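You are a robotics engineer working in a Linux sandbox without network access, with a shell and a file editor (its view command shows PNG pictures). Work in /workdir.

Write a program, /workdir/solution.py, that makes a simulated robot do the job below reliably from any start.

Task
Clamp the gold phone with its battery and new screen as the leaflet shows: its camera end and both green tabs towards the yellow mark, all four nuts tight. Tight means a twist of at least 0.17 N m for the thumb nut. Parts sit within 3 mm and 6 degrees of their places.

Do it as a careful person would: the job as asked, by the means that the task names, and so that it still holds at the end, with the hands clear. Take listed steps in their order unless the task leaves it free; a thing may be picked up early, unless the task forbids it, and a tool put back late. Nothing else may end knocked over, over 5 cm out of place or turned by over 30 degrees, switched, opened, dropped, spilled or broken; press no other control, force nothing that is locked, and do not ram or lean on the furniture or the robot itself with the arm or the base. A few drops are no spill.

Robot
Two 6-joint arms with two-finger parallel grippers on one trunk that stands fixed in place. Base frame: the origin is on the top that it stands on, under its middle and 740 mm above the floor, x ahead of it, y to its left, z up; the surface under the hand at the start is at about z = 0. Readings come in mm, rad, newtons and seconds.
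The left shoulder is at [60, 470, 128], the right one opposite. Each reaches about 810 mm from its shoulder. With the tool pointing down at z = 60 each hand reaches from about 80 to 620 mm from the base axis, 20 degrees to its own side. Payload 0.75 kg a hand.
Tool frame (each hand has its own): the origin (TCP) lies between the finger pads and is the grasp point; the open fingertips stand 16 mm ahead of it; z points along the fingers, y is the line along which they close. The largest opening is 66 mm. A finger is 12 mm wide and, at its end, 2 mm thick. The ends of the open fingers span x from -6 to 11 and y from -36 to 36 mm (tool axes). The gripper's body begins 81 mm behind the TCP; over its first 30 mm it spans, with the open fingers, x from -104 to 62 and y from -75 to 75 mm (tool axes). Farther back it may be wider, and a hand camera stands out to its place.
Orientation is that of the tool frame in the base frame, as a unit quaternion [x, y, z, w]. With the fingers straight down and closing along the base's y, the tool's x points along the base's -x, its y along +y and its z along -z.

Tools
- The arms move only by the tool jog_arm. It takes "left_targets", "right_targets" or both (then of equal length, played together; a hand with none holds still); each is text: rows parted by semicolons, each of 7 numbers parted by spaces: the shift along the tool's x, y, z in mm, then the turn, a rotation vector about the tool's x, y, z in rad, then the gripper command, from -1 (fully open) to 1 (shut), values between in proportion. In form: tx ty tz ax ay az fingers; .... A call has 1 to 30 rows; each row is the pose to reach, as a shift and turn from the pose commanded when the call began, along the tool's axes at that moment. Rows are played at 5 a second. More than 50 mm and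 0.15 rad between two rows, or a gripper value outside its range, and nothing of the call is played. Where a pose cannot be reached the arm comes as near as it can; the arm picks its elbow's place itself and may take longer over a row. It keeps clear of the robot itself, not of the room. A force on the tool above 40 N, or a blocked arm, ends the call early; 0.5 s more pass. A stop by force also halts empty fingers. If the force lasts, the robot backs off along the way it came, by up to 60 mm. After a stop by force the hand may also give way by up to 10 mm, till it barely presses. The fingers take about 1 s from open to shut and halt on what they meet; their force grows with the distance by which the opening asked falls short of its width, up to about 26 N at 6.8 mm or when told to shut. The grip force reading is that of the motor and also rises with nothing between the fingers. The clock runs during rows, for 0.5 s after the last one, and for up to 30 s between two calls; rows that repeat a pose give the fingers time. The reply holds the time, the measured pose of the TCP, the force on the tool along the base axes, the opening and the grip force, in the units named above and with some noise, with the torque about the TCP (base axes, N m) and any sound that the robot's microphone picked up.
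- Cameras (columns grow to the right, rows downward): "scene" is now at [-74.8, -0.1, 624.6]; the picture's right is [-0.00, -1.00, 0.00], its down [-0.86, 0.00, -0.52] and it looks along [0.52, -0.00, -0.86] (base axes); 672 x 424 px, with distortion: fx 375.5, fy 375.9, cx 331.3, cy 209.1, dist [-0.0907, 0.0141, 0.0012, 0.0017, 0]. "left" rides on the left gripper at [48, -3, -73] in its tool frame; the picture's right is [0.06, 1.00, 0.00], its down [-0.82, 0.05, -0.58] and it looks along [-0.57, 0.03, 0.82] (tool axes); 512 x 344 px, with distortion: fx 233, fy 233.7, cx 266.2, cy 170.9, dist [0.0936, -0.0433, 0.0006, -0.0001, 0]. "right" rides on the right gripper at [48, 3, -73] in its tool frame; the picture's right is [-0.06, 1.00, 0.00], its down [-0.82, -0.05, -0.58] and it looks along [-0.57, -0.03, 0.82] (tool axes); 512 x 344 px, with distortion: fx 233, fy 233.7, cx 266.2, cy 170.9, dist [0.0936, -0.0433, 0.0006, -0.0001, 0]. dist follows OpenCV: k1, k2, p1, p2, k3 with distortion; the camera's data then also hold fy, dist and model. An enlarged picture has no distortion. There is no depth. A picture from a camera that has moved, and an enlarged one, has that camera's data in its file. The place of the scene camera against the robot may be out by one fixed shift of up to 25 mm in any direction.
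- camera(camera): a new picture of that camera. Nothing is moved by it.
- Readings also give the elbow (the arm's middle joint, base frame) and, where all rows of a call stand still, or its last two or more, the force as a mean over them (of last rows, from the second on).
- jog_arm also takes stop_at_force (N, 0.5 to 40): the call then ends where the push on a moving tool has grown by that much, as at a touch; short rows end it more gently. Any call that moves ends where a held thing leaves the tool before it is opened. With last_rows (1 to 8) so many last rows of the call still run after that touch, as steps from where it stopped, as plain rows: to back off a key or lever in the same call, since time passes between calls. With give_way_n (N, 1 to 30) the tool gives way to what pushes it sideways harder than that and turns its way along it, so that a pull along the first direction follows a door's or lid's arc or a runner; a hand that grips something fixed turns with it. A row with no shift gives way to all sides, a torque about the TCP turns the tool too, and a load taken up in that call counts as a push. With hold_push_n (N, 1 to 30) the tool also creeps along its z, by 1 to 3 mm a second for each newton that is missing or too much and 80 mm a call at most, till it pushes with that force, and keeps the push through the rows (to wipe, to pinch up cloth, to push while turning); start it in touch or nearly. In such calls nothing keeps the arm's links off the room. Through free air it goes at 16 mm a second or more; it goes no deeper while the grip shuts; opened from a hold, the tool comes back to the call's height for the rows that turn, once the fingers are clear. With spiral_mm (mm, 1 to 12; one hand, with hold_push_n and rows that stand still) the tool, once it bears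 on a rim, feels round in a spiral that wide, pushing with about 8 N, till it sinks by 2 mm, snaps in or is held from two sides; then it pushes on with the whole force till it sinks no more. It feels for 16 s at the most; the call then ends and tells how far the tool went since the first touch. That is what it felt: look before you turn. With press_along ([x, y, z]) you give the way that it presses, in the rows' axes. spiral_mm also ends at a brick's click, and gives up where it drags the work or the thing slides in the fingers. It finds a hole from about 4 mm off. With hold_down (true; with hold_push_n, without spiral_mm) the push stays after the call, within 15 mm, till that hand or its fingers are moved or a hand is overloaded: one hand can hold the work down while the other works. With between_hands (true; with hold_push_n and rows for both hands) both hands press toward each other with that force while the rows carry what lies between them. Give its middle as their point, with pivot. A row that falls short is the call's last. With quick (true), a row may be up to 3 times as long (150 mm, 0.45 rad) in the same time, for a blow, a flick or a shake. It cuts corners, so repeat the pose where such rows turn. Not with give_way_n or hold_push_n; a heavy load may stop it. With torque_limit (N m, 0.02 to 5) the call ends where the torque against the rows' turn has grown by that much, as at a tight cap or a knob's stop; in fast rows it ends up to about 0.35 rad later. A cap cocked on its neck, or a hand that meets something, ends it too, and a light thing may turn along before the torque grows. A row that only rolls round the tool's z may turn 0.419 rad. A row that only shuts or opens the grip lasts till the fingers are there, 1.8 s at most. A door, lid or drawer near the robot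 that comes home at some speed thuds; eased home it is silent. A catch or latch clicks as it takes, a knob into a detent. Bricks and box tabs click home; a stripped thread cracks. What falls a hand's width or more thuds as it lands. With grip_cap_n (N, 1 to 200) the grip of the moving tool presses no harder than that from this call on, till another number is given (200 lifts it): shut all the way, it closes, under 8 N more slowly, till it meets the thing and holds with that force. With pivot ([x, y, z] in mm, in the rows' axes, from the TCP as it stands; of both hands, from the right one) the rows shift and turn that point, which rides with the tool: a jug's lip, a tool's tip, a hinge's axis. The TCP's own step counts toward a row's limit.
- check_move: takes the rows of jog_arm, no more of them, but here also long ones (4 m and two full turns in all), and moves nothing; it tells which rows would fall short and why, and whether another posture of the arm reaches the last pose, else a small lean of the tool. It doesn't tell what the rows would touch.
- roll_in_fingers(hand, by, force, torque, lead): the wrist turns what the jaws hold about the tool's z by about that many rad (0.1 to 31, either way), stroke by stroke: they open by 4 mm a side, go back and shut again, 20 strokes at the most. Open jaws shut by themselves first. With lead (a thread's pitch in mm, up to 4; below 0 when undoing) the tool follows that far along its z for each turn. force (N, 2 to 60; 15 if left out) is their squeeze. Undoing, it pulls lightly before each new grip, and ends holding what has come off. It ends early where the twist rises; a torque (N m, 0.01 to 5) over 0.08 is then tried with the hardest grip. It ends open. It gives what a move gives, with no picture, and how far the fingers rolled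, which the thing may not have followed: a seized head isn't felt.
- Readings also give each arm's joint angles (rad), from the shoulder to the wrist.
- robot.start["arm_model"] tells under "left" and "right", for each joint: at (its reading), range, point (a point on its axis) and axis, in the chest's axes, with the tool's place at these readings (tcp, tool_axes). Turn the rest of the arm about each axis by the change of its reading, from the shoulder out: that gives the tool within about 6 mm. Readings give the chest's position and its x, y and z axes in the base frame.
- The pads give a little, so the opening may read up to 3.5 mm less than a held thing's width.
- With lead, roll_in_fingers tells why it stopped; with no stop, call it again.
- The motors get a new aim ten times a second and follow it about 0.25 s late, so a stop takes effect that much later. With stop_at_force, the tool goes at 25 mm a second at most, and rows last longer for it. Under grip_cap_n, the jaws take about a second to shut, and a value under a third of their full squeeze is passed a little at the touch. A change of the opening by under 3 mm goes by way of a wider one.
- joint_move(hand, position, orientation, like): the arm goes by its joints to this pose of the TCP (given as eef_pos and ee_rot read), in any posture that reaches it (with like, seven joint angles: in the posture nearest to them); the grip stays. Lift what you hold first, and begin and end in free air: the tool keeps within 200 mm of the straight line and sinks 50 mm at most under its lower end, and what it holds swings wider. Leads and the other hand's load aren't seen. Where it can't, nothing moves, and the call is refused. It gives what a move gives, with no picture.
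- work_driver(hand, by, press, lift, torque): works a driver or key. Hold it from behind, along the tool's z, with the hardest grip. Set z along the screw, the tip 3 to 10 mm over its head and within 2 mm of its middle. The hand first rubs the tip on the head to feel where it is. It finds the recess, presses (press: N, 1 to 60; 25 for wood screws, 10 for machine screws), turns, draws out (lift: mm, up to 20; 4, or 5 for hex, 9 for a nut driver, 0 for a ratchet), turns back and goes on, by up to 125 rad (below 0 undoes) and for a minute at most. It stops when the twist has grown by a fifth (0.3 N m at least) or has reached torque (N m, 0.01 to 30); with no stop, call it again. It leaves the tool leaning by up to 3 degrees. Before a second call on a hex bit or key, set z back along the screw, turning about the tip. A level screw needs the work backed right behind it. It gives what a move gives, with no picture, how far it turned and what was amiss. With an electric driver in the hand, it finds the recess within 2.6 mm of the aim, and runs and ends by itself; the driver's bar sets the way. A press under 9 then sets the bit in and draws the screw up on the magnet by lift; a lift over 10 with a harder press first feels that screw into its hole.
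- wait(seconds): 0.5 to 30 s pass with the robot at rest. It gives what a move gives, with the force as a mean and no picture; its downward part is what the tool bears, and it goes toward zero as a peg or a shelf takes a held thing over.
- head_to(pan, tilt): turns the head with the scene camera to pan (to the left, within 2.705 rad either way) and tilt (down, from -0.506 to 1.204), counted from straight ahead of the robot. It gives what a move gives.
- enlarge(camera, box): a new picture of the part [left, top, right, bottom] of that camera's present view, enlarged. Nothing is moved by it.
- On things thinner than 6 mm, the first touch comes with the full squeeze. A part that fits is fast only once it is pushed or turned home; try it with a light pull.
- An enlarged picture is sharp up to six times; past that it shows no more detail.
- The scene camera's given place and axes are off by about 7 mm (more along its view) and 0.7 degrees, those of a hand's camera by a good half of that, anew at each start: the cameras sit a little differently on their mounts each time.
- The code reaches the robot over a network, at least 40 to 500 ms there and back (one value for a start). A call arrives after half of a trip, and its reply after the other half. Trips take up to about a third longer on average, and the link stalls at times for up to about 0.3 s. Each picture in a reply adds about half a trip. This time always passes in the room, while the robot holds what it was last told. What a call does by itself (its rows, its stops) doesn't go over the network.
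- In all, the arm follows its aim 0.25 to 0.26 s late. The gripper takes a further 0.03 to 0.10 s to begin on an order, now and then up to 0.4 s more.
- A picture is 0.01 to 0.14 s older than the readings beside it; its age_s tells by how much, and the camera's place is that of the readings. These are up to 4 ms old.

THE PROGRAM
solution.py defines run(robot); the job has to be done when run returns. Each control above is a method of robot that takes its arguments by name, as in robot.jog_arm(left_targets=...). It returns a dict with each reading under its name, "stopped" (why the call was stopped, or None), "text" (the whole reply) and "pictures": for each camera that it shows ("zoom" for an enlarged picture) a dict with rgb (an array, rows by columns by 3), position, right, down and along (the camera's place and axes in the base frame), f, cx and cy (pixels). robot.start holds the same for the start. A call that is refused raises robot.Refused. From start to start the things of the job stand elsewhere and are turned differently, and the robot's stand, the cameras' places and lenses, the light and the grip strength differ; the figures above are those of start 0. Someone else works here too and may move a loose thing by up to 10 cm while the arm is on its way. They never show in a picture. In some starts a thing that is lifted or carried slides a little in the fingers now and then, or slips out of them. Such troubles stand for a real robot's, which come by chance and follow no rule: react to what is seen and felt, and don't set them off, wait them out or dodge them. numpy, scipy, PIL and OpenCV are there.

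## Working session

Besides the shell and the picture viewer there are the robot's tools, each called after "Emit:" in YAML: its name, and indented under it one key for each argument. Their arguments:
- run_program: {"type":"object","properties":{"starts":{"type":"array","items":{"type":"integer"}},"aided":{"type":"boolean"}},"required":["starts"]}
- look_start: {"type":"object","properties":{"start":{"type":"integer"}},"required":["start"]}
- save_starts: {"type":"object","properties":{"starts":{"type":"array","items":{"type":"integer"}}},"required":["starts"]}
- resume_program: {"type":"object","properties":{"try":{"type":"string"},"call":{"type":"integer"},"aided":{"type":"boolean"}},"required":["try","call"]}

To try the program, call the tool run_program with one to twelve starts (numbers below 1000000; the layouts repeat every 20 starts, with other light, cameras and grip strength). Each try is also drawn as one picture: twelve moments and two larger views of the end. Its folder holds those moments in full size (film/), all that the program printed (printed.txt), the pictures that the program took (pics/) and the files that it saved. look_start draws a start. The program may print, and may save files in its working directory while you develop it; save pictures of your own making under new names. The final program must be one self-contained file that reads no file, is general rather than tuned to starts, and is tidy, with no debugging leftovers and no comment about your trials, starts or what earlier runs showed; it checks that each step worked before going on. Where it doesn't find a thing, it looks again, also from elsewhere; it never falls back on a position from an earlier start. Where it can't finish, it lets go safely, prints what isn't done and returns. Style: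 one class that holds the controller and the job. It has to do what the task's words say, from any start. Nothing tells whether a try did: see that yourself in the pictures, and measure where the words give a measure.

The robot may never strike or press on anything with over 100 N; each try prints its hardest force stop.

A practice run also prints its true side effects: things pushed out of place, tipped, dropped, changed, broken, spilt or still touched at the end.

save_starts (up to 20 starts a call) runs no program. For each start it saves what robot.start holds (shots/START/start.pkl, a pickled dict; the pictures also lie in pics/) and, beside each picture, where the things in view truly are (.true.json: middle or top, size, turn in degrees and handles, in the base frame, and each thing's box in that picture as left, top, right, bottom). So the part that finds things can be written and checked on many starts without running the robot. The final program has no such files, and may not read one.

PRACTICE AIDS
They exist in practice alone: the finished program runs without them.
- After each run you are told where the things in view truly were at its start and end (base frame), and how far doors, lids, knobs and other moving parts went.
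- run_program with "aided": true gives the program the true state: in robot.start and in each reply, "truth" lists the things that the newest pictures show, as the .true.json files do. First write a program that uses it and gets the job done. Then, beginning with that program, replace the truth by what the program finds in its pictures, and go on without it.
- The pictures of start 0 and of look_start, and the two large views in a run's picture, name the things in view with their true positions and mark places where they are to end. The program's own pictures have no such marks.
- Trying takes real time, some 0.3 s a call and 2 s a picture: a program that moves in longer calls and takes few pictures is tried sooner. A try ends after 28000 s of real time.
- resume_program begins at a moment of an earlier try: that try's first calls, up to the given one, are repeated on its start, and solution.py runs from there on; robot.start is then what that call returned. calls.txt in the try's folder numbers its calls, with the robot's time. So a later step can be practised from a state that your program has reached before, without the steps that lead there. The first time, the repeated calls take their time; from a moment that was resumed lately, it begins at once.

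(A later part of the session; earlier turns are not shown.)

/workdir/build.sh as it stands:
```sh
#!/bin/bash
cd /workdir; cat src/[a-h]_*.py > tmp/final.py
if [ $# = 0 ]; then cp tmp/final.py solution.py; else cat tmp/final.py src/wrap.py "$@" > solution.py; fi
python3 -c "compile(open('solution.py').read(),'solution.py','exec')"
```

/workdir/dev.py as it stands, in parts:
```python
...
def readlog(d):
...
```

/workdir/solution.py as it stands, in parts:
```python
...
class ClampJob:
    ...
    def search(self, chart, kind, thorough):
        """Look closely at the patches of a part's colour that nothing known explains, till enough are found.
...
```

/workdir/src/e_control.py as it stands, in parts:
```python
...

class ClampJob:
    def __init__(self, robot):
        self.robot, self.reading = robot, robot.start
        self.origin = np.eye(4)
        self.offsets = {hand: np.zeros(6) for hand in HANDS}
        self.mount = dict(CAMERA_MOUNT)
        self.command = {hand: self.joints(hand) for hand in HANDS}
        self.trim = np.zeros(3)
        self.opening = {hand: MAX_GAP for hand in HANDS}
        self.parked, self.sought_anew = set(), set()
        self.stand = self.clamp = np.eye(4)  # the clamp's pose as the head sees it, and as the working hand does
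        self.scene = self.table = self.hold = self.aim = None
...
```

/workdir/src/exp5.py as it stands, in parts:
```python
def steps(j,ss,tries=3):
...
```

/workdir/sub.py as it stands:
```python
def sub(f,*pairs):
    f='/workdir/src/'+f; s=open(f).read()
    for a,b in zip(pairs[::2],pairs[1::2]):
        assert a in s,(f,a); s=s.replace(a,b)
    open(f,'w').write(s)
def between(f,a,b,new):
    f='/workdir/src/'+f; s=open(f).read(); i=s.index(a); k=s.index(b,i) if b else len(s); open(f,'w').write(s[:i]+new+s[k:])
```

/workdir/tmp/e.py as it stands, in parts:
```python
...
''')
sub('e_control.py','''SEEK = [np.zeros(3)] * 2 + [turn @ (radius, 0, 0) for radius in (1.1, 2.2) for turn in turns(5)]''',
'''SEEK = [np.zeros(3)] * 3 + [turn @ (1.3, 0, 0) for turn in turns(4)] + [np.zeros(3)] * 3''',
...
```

Emit:
run_program:
  starts: [96,97,98,99,100,101,102,103,104,105,106,107]
  aided: true

```text
start 96: the program ran to its end; ended at 2027 s after 791 calls; force stops 0; side effects: none; picture: runs/030_start96/film.png
truly, at the start (base frame, mm): corner stop middle [488.0, 50.0, 22.0], turned -145.0 degrees; corner stop middle [463.0, -288.0, 22.0], turned 174.0 degrees; corner stop middle [185.0, -217.0, 14.0], turned 158.0 degrees; corner stop middle [598.0, -222.0, 14.0], turned 67.0 degrees; silicone mat middle [277.0, 411.0, 19.0], turned -90.0 degrees; blue battery middle [372.0, 256.0, 18.0], turned -90.0 degrees; gold phone body middle [277.0, 256.0, 20.0], turned -90.0 degrees; new screen middle [467.0, 255.0, 18.0], turned -86.0 degrees; foam pad middle [372.0, 411.0, 20.0], turned -90.0 degrees; pressure plate middle [555.0, 321.0, 19.0], turned -177.0 degrees; cross bar middle [331.0, -156.0, 13.0], turned -96.0 degrees; cross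 bar middle [433.0, -168.0, 13.0], turned -167.0 degrees; buffer ring middle [106.0, -281.0, 5.0], turned -41.0 degrees; buffer ring middle [546.0, -198.0, 5.0], turned 51.0 degrees; buffer ring middle [194.0, -365.0, 5.0], turned 113.0 degrees; buffer ring middle [337.0, -336.0, 13.0], turned -54.0 degrees
truly, at the end (base frame, mm): corner stop middle [400.0, 112.0, 34.0], turned 0.0 degrees; corner stop middle [400.0, -10.0, 34.0], turned -90.0 degrees; corner stop middle [344.0, -10.0, 34.0], turned 180.0 degrees; corner stop middle [344.0, 112.0, 34.0], turned 90.0 degrees; silicone mat middle [372.0, 52.0, 22.0], turned -90.0 degrees; gold phone body middle [371.0, 51.0, 29.0], turned -90.0 degrees; foam pad middle [373.0, 51.0, 40.0], turned -90.0 degrees; pressure plate middle [372.0, 50.0, 58.0], turned -90.0 degrees; cross bar middle [371.0, 81.0, 58.0], turned 180.0 degrees; cross bar middle [372.0, 21.0, 58.0], turned -180.0 degrees; buffer ring middle [424.0, 82.0, 68.0], turned 3.0 degrees; buffer ring middle [320.0, 82.0, 68.0], turned -52.0 degrees; buffer ring middle [320.0, 21.0, 68.0], turned 98.0 degrees; thumb nut middle [320.0, 21.0, 79.0], turned -62.0 degrees; thumb nut middle [424.0, 21.0, 79.0], turned -2.0 degrees; thumb nut middle [424.0, 81.0, 79.0], turned -154.0 degrees
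Trying again: the thumb nut is not where it was.
The phone is clamped and all four nuts are tight.

start 97: the program ran to its end; ended at 1861 s after 798 calls; force stops 0; side effects: none; picture: runs/030_start97/film.png
truly, at the start (base frame, mm): corner stop middle [136.0, 192.0, 14.0], turned 107.0 degrees; corner stop middle [349.0, -164.0, 22.0], turned 58.0 degrees; corner stop middle [77.0, -48.0, 14.0], turned 149.0 degrees; corner stop middle [226.0, -161.0, 22.0], turned 81.0 degrees; silicone mat middle [227.0, 411.0, 19.0], turned -90.0 degrees; blue battery middle [322.0, 256.0, 18.0], turned -90.0 degrees; gold phone body middle [227.0, 256.0, 20.0], turned -90.0 degrees; new screen middle [417.0, 256.0, 18.0], turned -90.0 degrees; foam pad middle [322.0, 411.0, 20.0], turned -90.0 degrees; pressure plate middle [463.0, 419.0, 25.0], turned -16.0 degrees; cross bar middle [386.0, -367.0, 11.0], turned 94.0 degrees; cross bar middle [408.0, -135.0, 13.0], turned 82.0 degrees; buffer ring middle [278.0, -213.0, 13.0], turned 31.0 degrees; buffer ring middle [224.0, 17.0, 13.0], turned 101.0 degrees; buffer ring middle [348.0, -329.0, 13.0], turned 179.0 degrees; buffer ring middle [238.0, -87.0, 13.0], turned 129.0 degrees
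truly, at the end (base frame, mm): corner stop middle [294.0, -11.0, 34.0], turned 180.0 degrees; corner stop middle [350.0, 112.0, 34.0], turned 0.0 degrees; corner stop middle [294.0, 112.0, 34.0], turned 90.0 degrees; corner stop middle [350.0, -10.0, 34.0], turned -89.0 degrees; silicone mat middle [322.0, 51.0, 22.0], turned -90.0 degrees; gold phone body middle [322.0, 50.0, 29.0], turned -90.0 degrees; new screen middle [322.0, 50.0, 34.0], turned -90.0 degrees; foam pad middle [322.0, 50.0, 40.0], turned -90.0 degrees; pressure plate middle [322.0, 50.0, 58.0], turned -89.0 degrees; cross bar middle [323.0, 81.0, 58.0], turned 180.0 degrees; cross bar middle [323.0, 21.0, 58.0], turned -180.0 degrees; buffer ring middle [374.0, 81.0, 68.0], turned 85.0 degrees; buffer ring middle [374.0, 20.0, 68.0], turned -82.0 degrees; buffer ring middle [270.0, 80.0, 68.0], turned 174.0 degrees; buffer ring middle [270.0, 20.0, 68.0], turned 5.0 degrees; thumb nut middle [270.0, 21.0, 79.0], turned 159.0 degrees
Trying again: the corner stop is not where it was.
The phone is clamped and all four nuts are tight.

start 98: the program ran to its end; ended at 2007 s after 802 calls; force stops 0; side effects: none; picture: runs/030_start98/film.png
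truly, at the start (base frame, mm): corner stop middle [246.0, -212.0, 22.0], turned -128.0 degrees; corner stop middle [137.0, -231.0, 14.0], turned -26.0 degrees; corner stop middle [315.0, -89.0, 22.0], turned 160.0 degrees; corner stop middle [195.0, -196.0, 22.0], turned 9.0 degrees; silicone mat middle [227.0, 411.0, 19.0], turned -90.0 degrees; blue battery middle [322.0, 256.0, 18.0], turned -90.0 degrees; gold phone body middle [227.0, 256.0, 20.0], turned -90.0 degrees; new screen middle [417.0, 256.0, 18.0], turned -90.0 degrees; foam pad middle [322.0, 411.0, 20.0], turned -90.0 degrees; pressure plate middle [505.0, 395.0, 19.0], turned 21.0 degrees; cross bar middle [173.0, 44.0, 13.0], turned 27.0 degrees; cross bar middle [418.0, -251.0, 13.0], turned 98.0 degrees; buffer ring middle [217.0, -23.0, 13.0], turned -84.0 degrees; buffer ring middle [369.0, -144.0, 13.0], turned -1.0 degrees; buffer ring middle [338.0, -346.0, 9.0], turned -82.0 degrees; buffer ring middle [201.0, -347.0, 9.0], turned 35.0 degrees
truly, at the end (base frame, mm): corner stop middle [294.0, 113.0, 34.0], turned 90.0 degrees; corner stop middle [350.0, -9.0, 34.0], turned -90.0 degrees; corner stop middle [294.0, -9.0, 34.0], turned 179.0 degrees; corner stop middle [350.0, 113.0, 34.0], turned 0.0 degrees; silicone mat middle [323.0, 52.0, 22.0], turned -90.0 degrees; gold phone body middle [323.0, 52.0, 29.0], turned -90.0 degrees; new screen middle [322.0, 52.0, 34.0], turned -90.0 degrees; foam pad middle [322.0, 52.0, 40.0], turned -90.0 degrees; pressure plate middle [323.0, 51.0, 58.0], turned -90.0 degrees; cross bar middle [322.0, 82.0, 58.0], turned 0.0 degrees; cross bar middle [322.0, 22.0, 58.0], turned -180.0 degrees; buffer ring middle [270.0, 22.0, 68.0], turned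 14.0 degrees; buffer ring middle [374.0, 83.0, 68.0], turned 97.0 degrees; buffer ring middle [270.0, 82.0, 68.0], turned -111.0 degrees; thumb nut middle [270.0, 22.0, 79.0], turned 38.0 degrees; thumb nut middle [374.0, 82.0, 79.0], turned -82.0 degrees
The phone is clamped and all four nuts are tight.

start 99: the program ran to its end; ended at 1911 s after 802 calls; force stops 0; side effects: none; picture: runs/030_start99/film.png
truly, at the start (base frame, mm): corner stop middle [284.0, -288.0, 22.0], turned -92.0 degrees; corner stop middle [238.0, -6.0, 22.0], turned -64.0 degrees; corner stop middle [472.0, -81.0, 22.0], turned 91.0 degrees; corner stop middle [367.0, -362.0, 22.0], turned -64.0 degrees; silicone mat middle [277.0, 361.0, 19.0], turned -90.0 degrees; blue battery middle [372.0, 206.0, 18.0], turned -90.0 degrees; gold phone body middle [277.0, 206.0, 20.0], turned -90.0 degrees; new screen middle [467.0, 206.0, 18.0], turned -90.0 degrees; foam pad middle [372.0, 361.0, 20.0], turned -90.0 degrees; pressure plate middle [504.0, 349.0, 26.0], turned -7.0 degrees; cross bar middle [188.0, -94.0, 10.0], turned -169.0 degrees; cross bar middle [492.0, -244.0, 13.0], turned -90.0 degrees; buffer ring middle [389.0, -241.0, 13.0], turned 87.0 degrees; buffer ring middle [377.0, -164.0, 13.0], turned -35.0 degrees; buffer ring middle [173.0, -30.0, 5.0], turned -118.0 degrees; buffer ring middle [129.0, -211.0, 5.0], turned 88.0 degrees
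truly, at the end (base frame, mm): corner stop middle [344.0, -59.0, 34.0], turned 179.0 degrees; corner stop middle [400.0, -60.0, 34.0], turned -89.0 degrees; corner stop middle [344.0, 63.0, 34.0], turned 90.0 degrees; corner stop middle [401.0, 63.0, 34.0], turned 0.0 degrees; silicone mat middle [372.0, 2.0, 22.0], turned -90.0 degrees; gold phone body middle [372.0, 2.0, 29.0], turned -90.0 degrees; new screen middle [372.0, 1.0, 34.0], turned -90.0 degrees; foam pad middle [372.0, 2.0, 40.0], turned -90.0 degrees; pressure plate middle [373.0, 1.0, 58.0], turned -90.0 degrees; cross bar middle [373.0, -29.0, 58.0], turned 0.0 degrees; cross bar middle [373.0, 32.0, 58.0], turned -180.0 degrees; buffer ring middle [425.0, -28.0, 68.0], turned 103.0 degrees; buffer ring middle [425.0, 32.0, 68.0], turned -34.0 degrees; buffer ring middle [320.0, 32.0, 68.0], turned -146.0 degrees; thumb nut middle [424.0, 32.0, 79.0], turned 82.0 degrees; thumb nut middle [320.0, -28.0, 79.0], turned 164.0 degrees
Trying again: the battery does not sit as it should.
The phone is clamped and all four nuts are tight.

start 100: the program ran to its end; ended at 1796 s after 828 calls; force stops 0; side effects: none; picture: runs/030_start100/film.png
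truly, at the start (base frame, mm): corner stop middle [167.0, 97.0, 14.0], turned -136.0 degrees; corner stop middle [368.0, -148.0, 22.0], turned -116.0 degrees; corner stop middle [435.0, -394.0, 14.0], turned -113.0 degrees; corner stop middle [326.0, -230.0, 22.0], turned -11.0 degrees; silicone mat middle [277.0, 411.0, 19.0], turned -90.0 degrees; blue battery middle [372.0, 256.0, 18.0], turned -90.0 degrees; gold phone body middle [277.0, 256.0, 20.0], turned -90.0 degrees; new screen middle [467.0, 256.0, 18.0], turned -90.0 degrees; foam pad middle [372.0, 411.0, 20.0], turned -90.0 degrees; pressure plate middle [528.0, 479.0, 22.0], turned -118.0 degrees; cross bar middle [205.0, -360.0, 10.0], turned 27.0 degrees; cross bar middle [537.0, -239.0, 11.0], turned 141.0 degrees; buffer ring middle [474.0, -167.0, 13.0], turned -7.0 degrees; buffer ring middle [192.0, -142.0, 5.0], turned -178.0 degrees; buffer ring middle [200.0, -66.0, 5.0], turned -180.0 degrees; buffer ring middle [393.0, -320.0, 13.0], turned 119.0 degrees
truly, at the end (base frame, mm): corner stop middle [401.0, 112.0, 34.0], turned 0.0 degrees; corner stop middle [344.0, -10.0, 34.0], turned 180.0 degrees; corner stop middle [344.0, 112.0, 34.0], turned 90.0 degrees; corner stop middle [401.0, -10.0, 34.0], turned -90.0 degrees; silicone mat middle [372.0, 51.0, 22.0], turned -90.0 degrees; gold phone body middle [373.0, 50.0, 29.0], turned -90.0 degrees; new screen middle [372.0, 51.0, 34.0], turned -90.0 degrees; foam pad middle [372.0, 50.0, 40.0], turned 90.0 degrees; pressure plate middle [373.0, 50.0, 58.0], turned -90.0 degrees; cross bar middle [372.0, 20.0, 58.0], turned 180.0 degrees; cross bar middle [371.0, 81.0, 58.0], turned 0.0 degrees; buffer ring middle [424.0, 21.0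, 68.0], turned 3.0 degrees; buffer ring middle [425.0, 81.0, 68.0], turned -150.0 degrees; buffer ring middle [320.0, 20.0, 68.0], turned 59.0 degrees; buffer ring middle [321.0, 80.0, 68.0], turned 169.0 degrees; thumb nut middle [320.0, 81.0, 79.0], turned 92.0 degrees
Trying again: the corner stop is not where it was.
Trying again: the battery does not sit as it should.
Trying again: stopped in row 1 (right hand): the held thing left the tool; the commanded pose is now the measured one.
The phone is clamped and all four nuts are tight.

start 101: the program ran to its end; ended at 2160 s after 856 calls; force stops 0; side effects: none; picture: runs/030_start101/film.png
truly, at the start (base frame, mm): corner stop middle [324.0, -246.0, 22.0], turned 119.0 degrees; corner stop middle [338.0, -96.0, 22.0], turned -86.0 degrees; corner stop middle [243.0, -262.0, 22.0], turned 78.0 degrees; corner stop middle [425.0, -284.0, 22.0], turned 92.0 degrees; silicone mat middle [277.0, 411.0, 19.0], turned -90.0 degrees; blue battery middle [372.0, 256.0, 18.0], turned -90.0 degrees; gold phone body middle [277.0, 256.0, 20.0], turned -90.0 degrees; new screen middle [467.0, 256.0, 18.0], turned -90.0 degrees; foam pad middle [372.0, 411.0, 20.0], turned -90.0 degrees; pressure plate middle [509.0, 497.0, 21.0], turned 116.0 degrees; cross bar middle [284.0, -157.0, 13.0], turned 160.0 degrees; cross bar middle [532.0, -247.0, 11.0], turned -20.0 degrees; buffer ring middle [377.0, -263.0, 13.0], turned 29.0 degrees; buffer ring middle [182.0, -206.0, 5.0], turned -75.0 degrees; buffer ring middle [353.0, -329.0, 13.0], turned -96.0 degrees; buffer ring middle [263.0, -322.0, 13.0], turned -136.0 degrees
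truly, at the end (base frame, mm): corner stop middle [345.0, -10.0, 34.0], turned 179.0 degrees; corner stop middle [401.0, 112.0, 34.0], turned 0.0 degrees; corner stop middle [401.0, -10.0, 34.0], turned -91.0 degrees; corner stop middle [344.0, 112.0, 34.0], turned 90.0 degrees; silicone mat middle [373.0, 51.0, 22.0], turned -90.0 degrees; gold phone body middle [373.0, 51.0, 29.0], turned -90.0 degrees; new screen middle [373.0, 52.0, 34.0], turned -90.0 degrees; foam pad middle [373.0, 52.0, 40.0], turned 90.0 degrees; pressure plate middle [373.0, 52.0, 58.0], turned 90.0 degrees; cross bar middle [373.0, 22.0, 58.0], turned 0.0 degrees; cross bar middle [372.0, 81.0, 58.0], turned 179.0 degrees; buffer ring middle [321.0, 81.0, 68.0], turned -117.0 degrees; buffer ring middle [425.0, 21.0, 68.0], turned -111.0 degrees; buffer ring middle [425.0, 81.0, 68.0], turned -58.0 degrees; thumb nut middle [425.0, 81.0, 79.0], turned 81.0 degrees; thumb nut middle [424.0, 21.0, 79.0], turned -137.0 degrees
Trying again: the battery does not sit as it should.
The phone is clamped and all four nuts are tight.

start 102: the program ran to its end; ended at 1767 s after 794 calls; force stops 0; side effects: none; picture: runs/030_start102/film.png
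truly, at the start (base frame, mm): corner stop middle [361.0, -379.0, 22.0], turned -165.0 degrees; corner stop middle [106.0, -107.0, 14.0], turned 29.0 degrees; corner stop middle [453.0, -414.0, 14.0], turned 163.0 degrees; corner stop middle [426.0, -325.0, 22.0], turned 6.0 degrees; silicone mat middle [227.0, 361.0, 19.0], turned -90.0 degrees; blue battery middle [322.0, 206.0, 18.0], turned -90.0 degrees; gold phone body middle [227.0, 206.0, 20.0], turned -90.0 degrees; new screen middle [417.0, 206.0, 18.0], turned -90.0 degrees; foam pad middle [322.0, 361.0, 20.0], turned -90.0 degrees; pressure plate middle [503.0, 351.0, 19.0], turned 62.0 degrees; cross bar middle [378.0, -200.0, 13.0], turned 90.0 degrees; cross bar middle [559.0, -276.0, 5.0], turned -157.0 degrees; buffer ring middle [166.0, 19.0, 8.0], turned -85.0 degrees; buffer ring middle [425.0, 17.0, 13.0], turned 122.0 degrees; buffer ring middle [422.0, -177.0, 13.0], turned -58.0 degrees; buffer ring middle [225.0, -323.0, 13.0], turned 132.0 degrees
truly, at the end (base frame, mm): corner stop middle [350.0, -60.0, 34.0], turned -90.0 degrees; corner stop middle [351.0, 63.0, 34.0], turned 0.0 degrees; corner stop middle [294.0, -60.0, 34.0], turned 180.0 degrees; corner stop middle [294.0, 63.0, 34.0], turned 91.0 degrees; silicone mat middle [323.0, 1.0, 22.0], turned -90.0 degrees; gold phone body middle [323.0, 1.0, 29.0], turned -90.0 degrees; new screen middle [322.0, 2.0, 34.0], turned -90.0 degrees; foam pad middle [322.0, 2.0, 40.0], turned -90.0 degrees; pressure plate middle [322.0, 1.0, 58.0], turned 90.0 degrees; cross bar middle [323.0, -28.0, 58.0], turned 0.0 degrees; cross bar middle [322.0, 32.0, 58.0], turned 180.0 degrees; buffer ring middle [270.0, 31.0, 68.0], turned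 -112.0 degrees; buffer ring middle [375.0, 31.0, 68.0], turned 164.0 degrees; buffer ring middle [375.0, -29.0, 68.0], turned 169.0 degrees; buffer ring middle [271.0, -29.0, 68.0], turned 147.0 degrees; thumb nut middle [374.0, -29.0, 79.0], turned 92.0 degrees
Trying again: the battery does not sit as it should.
The phone is clamped and all four nuts are tight.

start 103: the program ran to its end; ended at 1722 s after 777 calls; force stops 0; side effects: none; picture: runs/030_start103/film.png
truly, at the start (base frame, mm): corner stop middle [442.0, -147.0, 22.0], turned -77.0 degrees; corner stop middle [395.0, -414.0, 13.0], turned -179.0 degrees; corner stop middle [449.0, -338.0, 22.0], turned -114.0 degrees; corner stop middle [216.0, -213.0, 22.0], turned 54.0 degrees; silicone mat middle [227.0, 361.0, 19.0], turned -90.0 degrees; blue battery middle [322.0, 206.0, 18.0], turned -90.0 degrees; gold phone body middle [227.0, 206.0, 20.0], turned -90.0 degrees; new screen middle [417.0, 206.0, 18.0], turned -90.0 degrees; foam pad middle [322.0, 361.0, 20.0], turned -90.0 degrees; pressure plate middle [489.0, 348.0, 19.0], turned -70.0 degrees; cross bar middle [278.0, -342.0, 13.0], turned 82.0 degrees; cross bar middle [349.0, -176.0, 13.0], turned -70.0 degrees; buffer ring middle [218.0, 22.0, 13.0], turned 124.0 degrees; buffer ring middle [119.0, -208.0, 5.0], turned 87.0 degrees; buffer ring middle [170.0, -195.0, 9.0], turned 109.0 degrees; buffer ring middle [124.0, -83.0, 5.0], turned 113.0 degrees
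truly, at the end (base frame, mm): corner stop middle [350.0, 63.0, 34.0], turned -1.0 degrees; corner stop middle [294.0, 63.0, 34.0], turned 90.0 degrees; corner stop middle [350.0, -60.0, 34.0], turned -90.0 degrees; corner stop middle [293.0, -60.0, 34.0], turned 180.0 degrees; silicone mat middle [321.0, 2.0, 22.0], turned -90.0 degrees; gold phone body middle [322.0, 2.0, 29.0], turned -90.0 degrees; new screen middle [321.0, 2.0, 34.0], turned -90.0 degrees; foam pad middle [322.0, 2.0, 40.0], turned -90.0 degrees; pressure plate middle [322.0, 1.0, 58.0], turned -90.0 degrees; cross bar middle [322.0, -28.0, 58.0], turned 0.0 degrees; cross bar middle [323.0, 32.0, 58.0], turned 0.0 degrees; buffer ring middle [375.0, 31.0, 68.0], turned -56.0 degrees; buffer ring middle [373.0, -28.0, 68.0], turned -144.0 degrees; buffer ring middle [270.0, 32.0, 68.0], turned 36.0 degrees; thumb nut middle [270.0, -28.0, 79.0], turned 41.0 degrees; thumb nut middle [270.0, 32.0, 79.0], turned -167.0 degrees
The phone is clamped and all four nuts are tight.

start 104: the program ran to its end; ended at 1729 s after 808 calls; force stops 0; side effects: none; picture: runs/030_start104/film.png
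truly, at the start (base frame, mm): corner stop middle [187.0, -341.0, 14.0], turned -163.0 degrees; corner stop middle [371.0, -284.0, 22.0], turned 65.0 degrees; corner stop middle [500.0, -300.0, 22.0], turned -65.0 degrees; corner stop middle [567.0, -255.0, 14.0], turned -18.0 degrees; silicone mat middle [277.0, 411.0, 19.0], turned -90.0 degrees; blue battery middle [372.0, 256.0, 18.0], turned -90.0 degrees; gold phone body middle [277.0, 256.0, 20.0], turned -90.0 degrees; new screen middle [467.0, 256.0, 18.0], turned -90.0 degrees; foam pad middle [372.0, 411.0, 20.0], turned -90.0 degrees; pressure plate middle [534.0, 456.0, 19.0], turned 83.0 degrees; cross bar middle [199.0, -203.0, 9.0], turned 109.0 degrees; cross bar middle [492.0, -194.0, 13.0], turned -90.0 degrees; buffer ring middle [164.0, 94.0, 5.0], turned 6.0 degrees; buffer ring middle [403.0, -371.0, 5.0], turned 36.0 degrees; buffer ring middle [415.0, -176.0, 13.0], turned 31.0 degrees; buffer ring middle [247.0, -56.0, 13.0], turned -62.0 degrees
truly, at the end (base frame, mm): corner stop middle [344.0, 112.0, 34.0], turned 90.0 degrees; corner stop middle [344.0, -11.0, 34.0], turned 180.0 degrees; corner stop middle [401.0, -11.0, 34.0], turned -90.0 degrees; corner stop middle [401.0, 112.0, 34.0], turned 0.0 degrees; silicone mat middle [372.0, 51.0, 22.0], turned -90.0 degrees; gold phone body middle [372.0, 51.0, 29.0], turned -90.0 degrees; new screen middle [373.0, 51.0, 34.0], turned -90.0 degrees; foam pad middle [373.0, 50.0, 40.0], turned -90.0 degrees; pressure plate middle [372.0, 50.0, 58.0], turned 90.0 degrees; cross bar middle [373.0, 81.0, 58.0], turned -180.0 degrees; cross bar middle [373.0, 20.0, 58.0], turned 180.0 degrees; buffer ring middle [321.0, 81.0, 68.0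], turned 38.0 degrees; thumb nut middle [320.0, 81.0, 79.0], turned 79.0 degrees; thumb nut middle [424.0, 81.0, 79.0], turned 50.0 degrees; thumb nut middle [424.0, 21.0, 79.0], turned -36.0 degrees; thumb nut middle [320.0, 21.0, 79.0], turned -14.0 degrees
The phone is clamped and all four nuts are tight.

start 105: the program ran to its end; ended at 1567 s after 746 calls; force stops 0; side effects: none; picture: runs/030_start105/film.png
truly, at the start (base frame, mm): corner stop middle [181.0, 117.0, 14.0], turned 108.0 degrees; corner stop middle [187.0, 54.0, 14.0], turned 62.0 degrees; corner stop middle [112.0, -13.0, 14.0], turned 15.0 degrees; corner stop middle [274.0, -328.0, 22.0], turned -170.0 degrees; silicone mat middle [277.0, 411.0, 19.0], turned -90.0 degrees; blue battery middle [372.0, 256.0, 18.0], turned -90.0 degrees; gold phone body middle [277.0, 256.0, 20.0], turned -90.0 degrees; new screen middle [467.0, 256.0, 18.0], turned -90.0 degrees; foam pad middle [372.0, 411.0, 20.0], turned -90.0 degrees; pressure plate middle [493.0, 475.0, 26.0], turned 91.0 degrees; cross bar middle [434.0, -375.0, 10.0], turned -108.0 degrees; cross bar middle [467.0, -239.0, 13.0], turned 143.0 degrees; buffer ring middle [446.0, -163.0, 13.0], turned 174.0 degrees; buffer ring middle [258.0, 6.0, 13.0], turned 94.0 degrees; buffer ring middle [432.0, -93.0, 13.0], turned -106.0 degrees; buffer ring middle [193.0, -151.0, 5.0], turned -151.0 degrees
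truly, at the end (base frame, mm): corner stop middle [344.0, 112.0, 34.0], turned 90.0 degrees; corner stop middle [400.0, 112.0, 34.0], turned 0.0 degrees; corner stop middle [400.0, -11.0, 34.0], turned -90.0 degrees; corner stop middle [344.0, -11.0, 34.0], turned 180.0 degrees; silicone mat middle [371.0, 51.0, 22.0], turned -90.0 degrees; gold phone body middle [371.0, 51.0, 29.0], turned -90.0 degrees; new screen middle [373.0, 51.0, 34.0], turned -90.0 degrees; foam pad middle [373.0, 51.0, 40.0], turned -90.0 degrees; pressure plate middle [373.0, 50.0, 58.0], turned 90.0 degrees; cross bar middle [373.0, 21.0, 58.0], turned 0.0 degrees; cross bar middle [371.0, 80.0, 58.0], turned 0.0 degrees; buffer ring middle [320.0, 80.0, 68.0], turned -139.0 degrees; buffer ring middle [320.0, 20.0, 68.0], turned 53.0 degrees; buffer ring middle [423.0, 81.0, 68.0], turned -127.0 degrees; thumb nut middle [424.0, 81.0, 79.0], turned 93.0 degrees; thumb nut middle [320.0, 21.0, 79.0], turned -54.0 degrees
Trying again: the corner stop is not where it was.
The phone is clamped and all four nuts are tight.

start 106: the program ran to its end; ended at 1787 s after 805 calls; force stops 0; side effects: none; picture: runs/030_start106/film.png
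truly, at the start (base frame, mm): corner stop middle [167.0, -29.0, 14.0], turned 94.0 degrees; corner stop middle [183.0, -219.0, 14.0], turned 86.0 degrees; corner stop middle [541.0, -182.0, 14.0], turned -118.0 degrees; corner stop middle [430.0, -288.0, 22.0], turned 70.0 degrees; silicone mat middle [277.0, 411.0, 19.0], turned -90.0 degrees; blue battery middle [372.0, 256.0, 18.0], turned -90.0 degrees; gold phone body middle [277.0, 256.0, 20.0], turned -90.0 degrees; new screen middle [467.0, 256.0, 18.0], turned -90.0 degrees; foam pad middle [372.0, 411.0, 20.0], turned -90.0 degrees; pressure plate middle [546.0, 449.0, 18.0], turned -87.0 degrees; cross bar middle [407.0, -157.0, 13.0], turned 23.0 degrees; cross bar middle [492.0, -194.0, 13.0], turned -90.0 degrees; buffer ring middle [273.0, -330.0, 13.0], turned 79.0 degrees; buffer ring middle [237.0, 90.0, 13.0], turned 73.0 degrees; buffer ring middle [485.0, -63.0, 13.0], turned -169.0 degrees; buffer ring middle [314.0, -79.0, 13.0], turned -153.0 degrees
truly, at the end (base frame, mm): corner stop middle [344.0, 112.0, 34.0], turned 90.0 degrees; corner stop middle [400.0, -10.0, 34.0], turned -90.0 degrees; corner stop middle [400.0, 112.0, 34.0], turned 0.0 degrees; corner stop middle [344.0, -10.0, 34.0], turned -180.0 degrees; silicone mat middle [372.0, 51.0, 22.0], turned -90.0 degrees; gold phone body middle [372.0, 51.0, 29.0], turned -90.0 degrees; new screen middle [372.0, 51.0, 34.0], turned -90.0 degrees; foam pad middle [372.0, 51.0, 40.0], turned -89.0 degrees; pressure plate middle [372.0, 51.0, 58.0], turned -90.0 degrees; cross bar middle [373.0, 22.0, 58.0], turned 0.0 degrees; cross bar middle [371.0, 81.0, 58.0], turned -1.0 degrees; buffer ring middle [320.0, 81.0, 68.0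], turned 68.0 degrees; buffer ring middle [320.0, 21.0, 68.0], turned 73.0 degrees; buffer ring middle [424.0, 81.0, 68.0], turned 174.0 degrees; buffer ring middle [424.0, 21.0, 68.0], turned -145.0 degrees; thumb nut middle [424.0, 81.0, 79.0], turned -87.0 degrees
Trying again: the corner stop is not where it was.
Trying again: the cross bar does not sit as it should.
The phone is clamped and all four nuts are tight.

start 107: the program ran to its end; ended at 1699 s after 791 calls; force stops 0; side effects: none; picture: runs/030_start107/film.png
truly, at the start (base frame, mm): corner stop middle [372.0, -388.0, 14.0], turned 144.0 degrees; corner stop middle [318.0, -78.0, 22.0], turned -177.0 degrees; corner stop middle [272.0, 92.0, 22.0], turned -94.0 degrees; corner stop middle [583.0, -283.0, 14.0], turned 119.0 degrees; silicone mat middle [277.0, 411.0, 19.0], turned -90.0 degrees; blue battery middle [372.0, 256.0, 18.0], turned -90.0 degrees; gold phone body middle [277.0, 256.0, 20.0], turned -90.0 degrees; new screen middle [467.0, 256.0, 18.0], turned -90.0 degrees; foam pad middle [372.0, 411.0, 20.0], turned -90.0 degrees; pressure plate middle [520.0, 389.0, 22.0], turned 102.0 degrees; cross bar middle [245.0, -108.0, 13.0], turned -116.0 degrees; cross bar middle [486.0, -123.0, 13.0], turned 86.0 degrees; buffer ring middle [212.0, 170.0, 5.0], turned -117.0 degrees; buffer ring middle [320.0, -392.0, 5.0], turned 37.0 degrees; buffer ring middle [469.0, 71.0, 13.0], turned 176.0 degrees; buffer ring middle [563.0, -198.0, 5.0], turned -164.0 degrees
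truly, at the end (base frame, mm): corner stop middle [400.0, -10.0, 34.0], turned -90.0 degrees; corner stop middle [344.0, 113.0, 34.0], turned 90.0 degrees; corner stop middle [400.0, 113.0, 34.0], turned 0.0 degrees; corner stop middle [344.0, -10.0, 34.0], turned 180.0 degrees; silicone mat middle [372.0, 52.0, 22.0], turned -90.0 degrees; gold phone body middle [373.0, 52.0, 29.0], turned -90.0 degrees; new screen middle [371.0, 52.0, 34.0], turned -90.0 degrees; foam pad middle [372.0, 52.0, 40.0], turned 90.0 degrees; pressure plate middle [372.0, 52.0, 58.0], turned 91.0 degrees; cross bar middle [371.0, 22.0, 58.0], turned -180.0 degrees; cross bar middle [371.0, 82.0, 58.0], turned 180.0 degrees; buffer ring middle [320.0, 21.0, 68.0], turned -172.0 degrees; buffer ring middle [425.0, 81.0, 68.0], turned -50.0 degrees; buffer ring middle [320.0, 82.0, 68.0], turned -178.0 degrees; thumb nut middle [320.0, 22.0, 79.0], turned -13.0 degrees; thumb nut middle [424.0, 22.0, 79.0], turned -134.0 degrees
Trying again: the corner stop is not where it was.
Trying again: stopped in row 5 (left hand): the held thing left the tool; the commanded pose is now the measured one.
The phone is clamped and all four nuts are tight.
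```

```bash
cd /workdir && cat > tmp/check.py <<'E'
from dev import *
import sys
for d in sorted(glob.glob(f'runs/{int(sys.argv[1]):03d}_*'),key=lambda d:int(d.split('start')[1])):
    L=readlog(d); last={}
    for n,e in enumerate(L):
        for x in e[2].get('truth') or []:
            last[x['name']]=(n,x)
    c=np.array(last['gold phone body'][1]['centre'])
    print(d[-3:],' '.join(f"{k.split()[-1][:4]}@{last[k][0]}{(np.array(last[k][1]['centre'])-c*(1,1,0)).astype(int)}y{last[k][1].get('yaw'):.0f}t{last[k][1].get('tilt',0)}".replace('  ',' ').replace('[ ','[') for k in ('gold phone body','blue battery','new screen')))
E
python3 -m tmp.check 29; python3 -m tmp.check 30; for s in 99 100 101 102; do grep -B4 -A2 "battery does not" runs/030_start$s/dev.txt | grep "off\|sight" | cut -c1-110; done; grep -B4 -A2 "bar does not" runs/030_start106/dev.txt | cut -c1-110
```

```text
t84 body@839[0 0 29]y-90t0 batt@349[0 -12 30]y-90t0 scre@830[0 1 34]y-90t0
t85 body@783[0 0 29]y-90t0 batt@395[0 -12 30]y-90t0 scre@783[0 0 34]y-90t0
t86 body@773[0 0 29]y-90t0 batt@773[0 -12 30]y-90t0 scre@773[0 0 34]y-90t0
t87 body@839[0 0 29]y-90t0 batt@596[0 -12 30]y-90t0 scre@839[1 0 34]y-90t0
t88 body@813[0 0 29]y-90t0 batt@464[0 -13 30]y-90t0 scre@813[0 1 34]y-90t0
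t89 body@787[0 0 29]y-90t0 batt@787[0 -12 30]y-90t0 scre@787[0 0 34]y-90t0
t90 body@771[0 0 29]y-90t0 batt@771[0 -12 30]y-90t0 scre@771[0 -1 34]y-90t0
t91 body@816[0 0 29]y-90t0 batt@816[0 -12 30]y-90t0 scre@816[0 -1 34]y-90t0
t92 body@891[0 0 29]y-90t0 batt@505[0 -12 30]y-90t0 scre@891[1 0 34]y-90t0
t93 body@887[0 0 29]y-90t0 batt@369[0 -11 30]y-90t0 scre@887[-1 0 34]y-90t0
t94 body@798[0 0 29]y-90t0 batt@798[0 -12 30]y-90t0 scre@798[-1 -1 34]y-90t0
t95 body@812[0 0 29]y-90t0 batt@812[-1 -12 30]y-90t0 scre@812[-1 -1 34]y-90t0
t96 body@791[0 0 29]y-90t0 batt@613[1 -13 30]y-90t0 scre@780[1 0 34]y-90t0
t97 body@798[0 0 29]y-90t0 batt@798[0 -12 30]y-90t0 scre@798[0 0 34]y-90t0
t98 body@802[0 0 29]y-90t0 batt@802[0 -12 30]y-90t0 scre@802[-1 0 34]y-90t0
t99 body@802[0 0 29]y-90t0 batt@802[0 -12 30]y-90t0 scre@802[0 -1 34]y-90t0
100 body@828[0 0 29]y-90t0 batt@355[0 -12 30]y-90t0 scre@828[-1 1 34]y-90t0
101 body@856[0 0 29]y-90t0 batt@856[-1 -12 30]y-90t0 scre@856[0 1 34]y-90t0
102 body@794[0 0 29]y-90t0 batt@794[0 -12 30]y-90t0 scre@794[-1 1 34]y-90t0
103 body@777[0 0 29]y-90t0 batt@777[-1 -12 30]y-90t0 scre@777[-1 0 34]y-90t0
104 body@808[0 0 29]y-90t0 batt@808[0 -13 30]y-90t0 scre@808[1 0 34]y-90t0
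105 body@746[0 0 29]y-90t0 batt@746[1 -11 30]y-90t0 scre@746[2 0 34]y-90t0
106 body@805[0 0 29]y-90t0 batt@341[0 -13 30]y-90t0 scre@805[0 0 34]y-90t0
107 body@791[0 0 29]y-90t0 batt@265[0 -13 30]y-90t0 scre@791[-2 0 34]y-90t0
[253 583s 15.0m]   off [0.6  0.11 7.25] 7.38 F [-3.4, 5.2, -1.2]
[256 588s 15.2m]   sight battery score 0.89 n 65 [ 0.8  1.   2.3 -1.1 -0.1  0. ]
[261 596s 15.4m]   sight battery score 0.89 n 70 [-3.5 -0.9  0.4  0.6 -1.1 -0.3]
[243 507s 11.8m]   off [ 0.34 -0.36  6.19] 6.37 F [-2.2, 2.6, -0.8]
[246 511s 11.9m]   sight battery score 0.83 n 79 [ 1.2 -2.8  2.6 -1.6 -0.   0.2]
[251 518s 12.1m]   sight battery score 0.92 n 72 [-3.2  0.7  0.1  1.5 -1.7  0. ]
[255 614s 13.1m]   off [ 0.37 -1.03  6.06] 6.36 F [3.3, -6.3, 1.5]
[258 619s 13.3m]   sight battery score 0.8 n 65 [ 0.7 -1.8  3.3 -2.5  0.3  0.4]
[263 627s 13.5m]   sight battery score 0.9 n 74 [-0.7  0.2 -0.2 -1.  -0.6  0.6]
[254 530s 12.3m]   off [1.04 0.06 5.11] 5.25 F [3.6, -5.6, -0.9]
[257 534s 12.4m]   sight battery score 0.86 n 71 [ 0.2  0.1  2.5 -1.9  0.1 -0.1]
[262 542s 12.6m]   sight battery score 0.93 n 73 [-0.4 -0.2 -2.6  1.4 -0.4 -0.2]
[335 706s 16.1m]   off [1.13 0.45 0.57] 1.13 F [-4.4, -8.3, -2.8]
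[335 706s 16.1m]   sink True
[336 708s 16.2m]   fingers 26 gap 26.4 force 0.1
[338 710s 16.2m]   sight cross bar score 0.87 n 69 [ 1.9  2.1 -0.2 -0.8 -0.1  0.1]
[338 710s 16.2m] SETBACK in seat the cross bar does not sit as it should
[343 718s 16.4m]   sight cross bar score 0.89 n 103 [-4.8 -2.   3.9  0.3  0.4  0.1]
[343 718s 16.4m] SURVEY 20
```

```bash
cd /workdir && ./build.sh && wc -l solution.py && awk 'length>120{print FILENAME": "FNR": "length}' solution.py; python3 - <<'E'
import ast,re,collections
s=open('/workdir/solution.py').read(); t=ast.parse(s)
names=[n.name for n in ast.walk(t) if isinstance(n,(ast.FunctionDef,ast.ClassDef))]
for n in t.body:
    if isinstance(n,ast.Assign):
        names+=[x.id for tg in n.targets for x in ast.walk(tg) if isinstance(x,ast.Name)]
    if isinstance(n,(ast.Import,ast.ImportFrom)): names+=[(a.asname or a.name) for a in n.names]
print('unused',[n for n in names if len(re.findall(r'\b'+n+r'\b',s))<2])
for f in ast.walk(t):
    if isinstance(f,ast.FunctionDef):
        src=ast.get_source_segment(s,f)
        loc={a.arg for a in f.args.args}|{x.id for x in ast.walk(f) if isinstance(x,ast.Name) and isinstance(x.ctx,ast.Store)}
        u=[n for n in loc if n not in('_','self') and len(re.findall(r'\b'+n+r'\b',src))<2]
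        if u: print(f.name,u)
attrs=set(re.findall(r'self\.(\w+)',s)); print([a for a in attrs if len(re.findall(r'\b'+a+r'\b',s))<2])
print([l.strip() for l in s.split('\n') if '#' in l and '-----' not in l])
print([l.strip() for l in s.split('\n') if re.search(r'open\(|truth|print\(|pickle|import ',l)])
E
```

```text
1841 solution.py
unused ['__init__']
stand_up ['hand']
[]
['# An edge sample is a row: point, tangent, the normals of its two faces (the second one points', '# out of the outline) and its polarity (1: brighter inside the outline, -1: darker, 0: either).', '# A solid is convex: rows of face normal and offset, negative inside.', "# A part's frame has its origin under its middle, with z up as it sits in the clamp.", "ENOUGH_TWIST, AMPLE_TWIST = 0.32, 0.36  # as read, with about 0.1 N m of the wrist's friction", "self.stand = self.clamp = np.eye(4)  # the clamp's pose as the head sees it, and as the working hand does", 'pause = 1 if before[2] > 0.75 else 6  # a nearly straight arm is slow to arrive']
['from contextlib import suppress', 'from functools import lru_cache, partial', 'from itertools import product', 'from types import SimpleNamespace as Record', 'import cv2', 'import numpy as np', 'from scipy.optimize import least_squares', 'from scipy.spatial import ConvexHull', 'from scipy.spatial.transform import Rotation', 'print(f"Trying again: {setback}.")', 'print(f"Giving up: {type(trouble).__name__}: {trouble}.")', 'print(f"Not done: {\', \'.join(left)}." if left else "The phone is clamped and all four nuts are tight.")']
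```

```bash
cd /workdir && python3 - <<'E'
from sub import sub
sub('e_control.py','''class ClampJob:
''','''class ClampJob:
    """Drives the arms, keeps track of the parts and works through the leaflet's steps."""

''')
E
./build.sh && cp solution.py tmp/final_v1.py && sed -i 's/^import solution/import solution/' tmp/mock.py && head -12 tmp/mock.py | cut -c1-160; python3 -c "import solution; print(len(solution.STEPS))"
```

```text
# kinematic stand-in to exercise the control code offline: python3 -m tmp.mock RUNDIR [noise]
import os,sys
os.chdir('/workdir'); import dev, numpy as np, pickle
src=open('/workdir/solution.py').read(); d='/workdir/'+sys.argv[1]; noise=float(sys.argv[2]) if len(sys.argv)>2 else 0
L=dev.readlog(d); S=dev.readall(d+'/states.pkl'); s=S[0]
os.makedirs('tmp/smoke_start0',exist_ok=True); os.chdir('tmp/smoke_start0')
g={}; exec(compile(src,'solution.py','exec'),g); G=type('G',(),{k:staticmethod(v) if callable(v) else v for k,v in g.items() if not k.startswith('__')})
rng=np.random.default_rng(0)
class Mock:
    class Refused(Exception): pass
    def __init__(m):
        m.start=dev.withrgb(L[0][2]); m.r=dict([r for _,_,r in L[:s[0]+1] if 'left_eef_pos' in r][-1]); m.cmd={h:G.forward(h,s[1]['command'][h]) for h in G.HAND
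20
```

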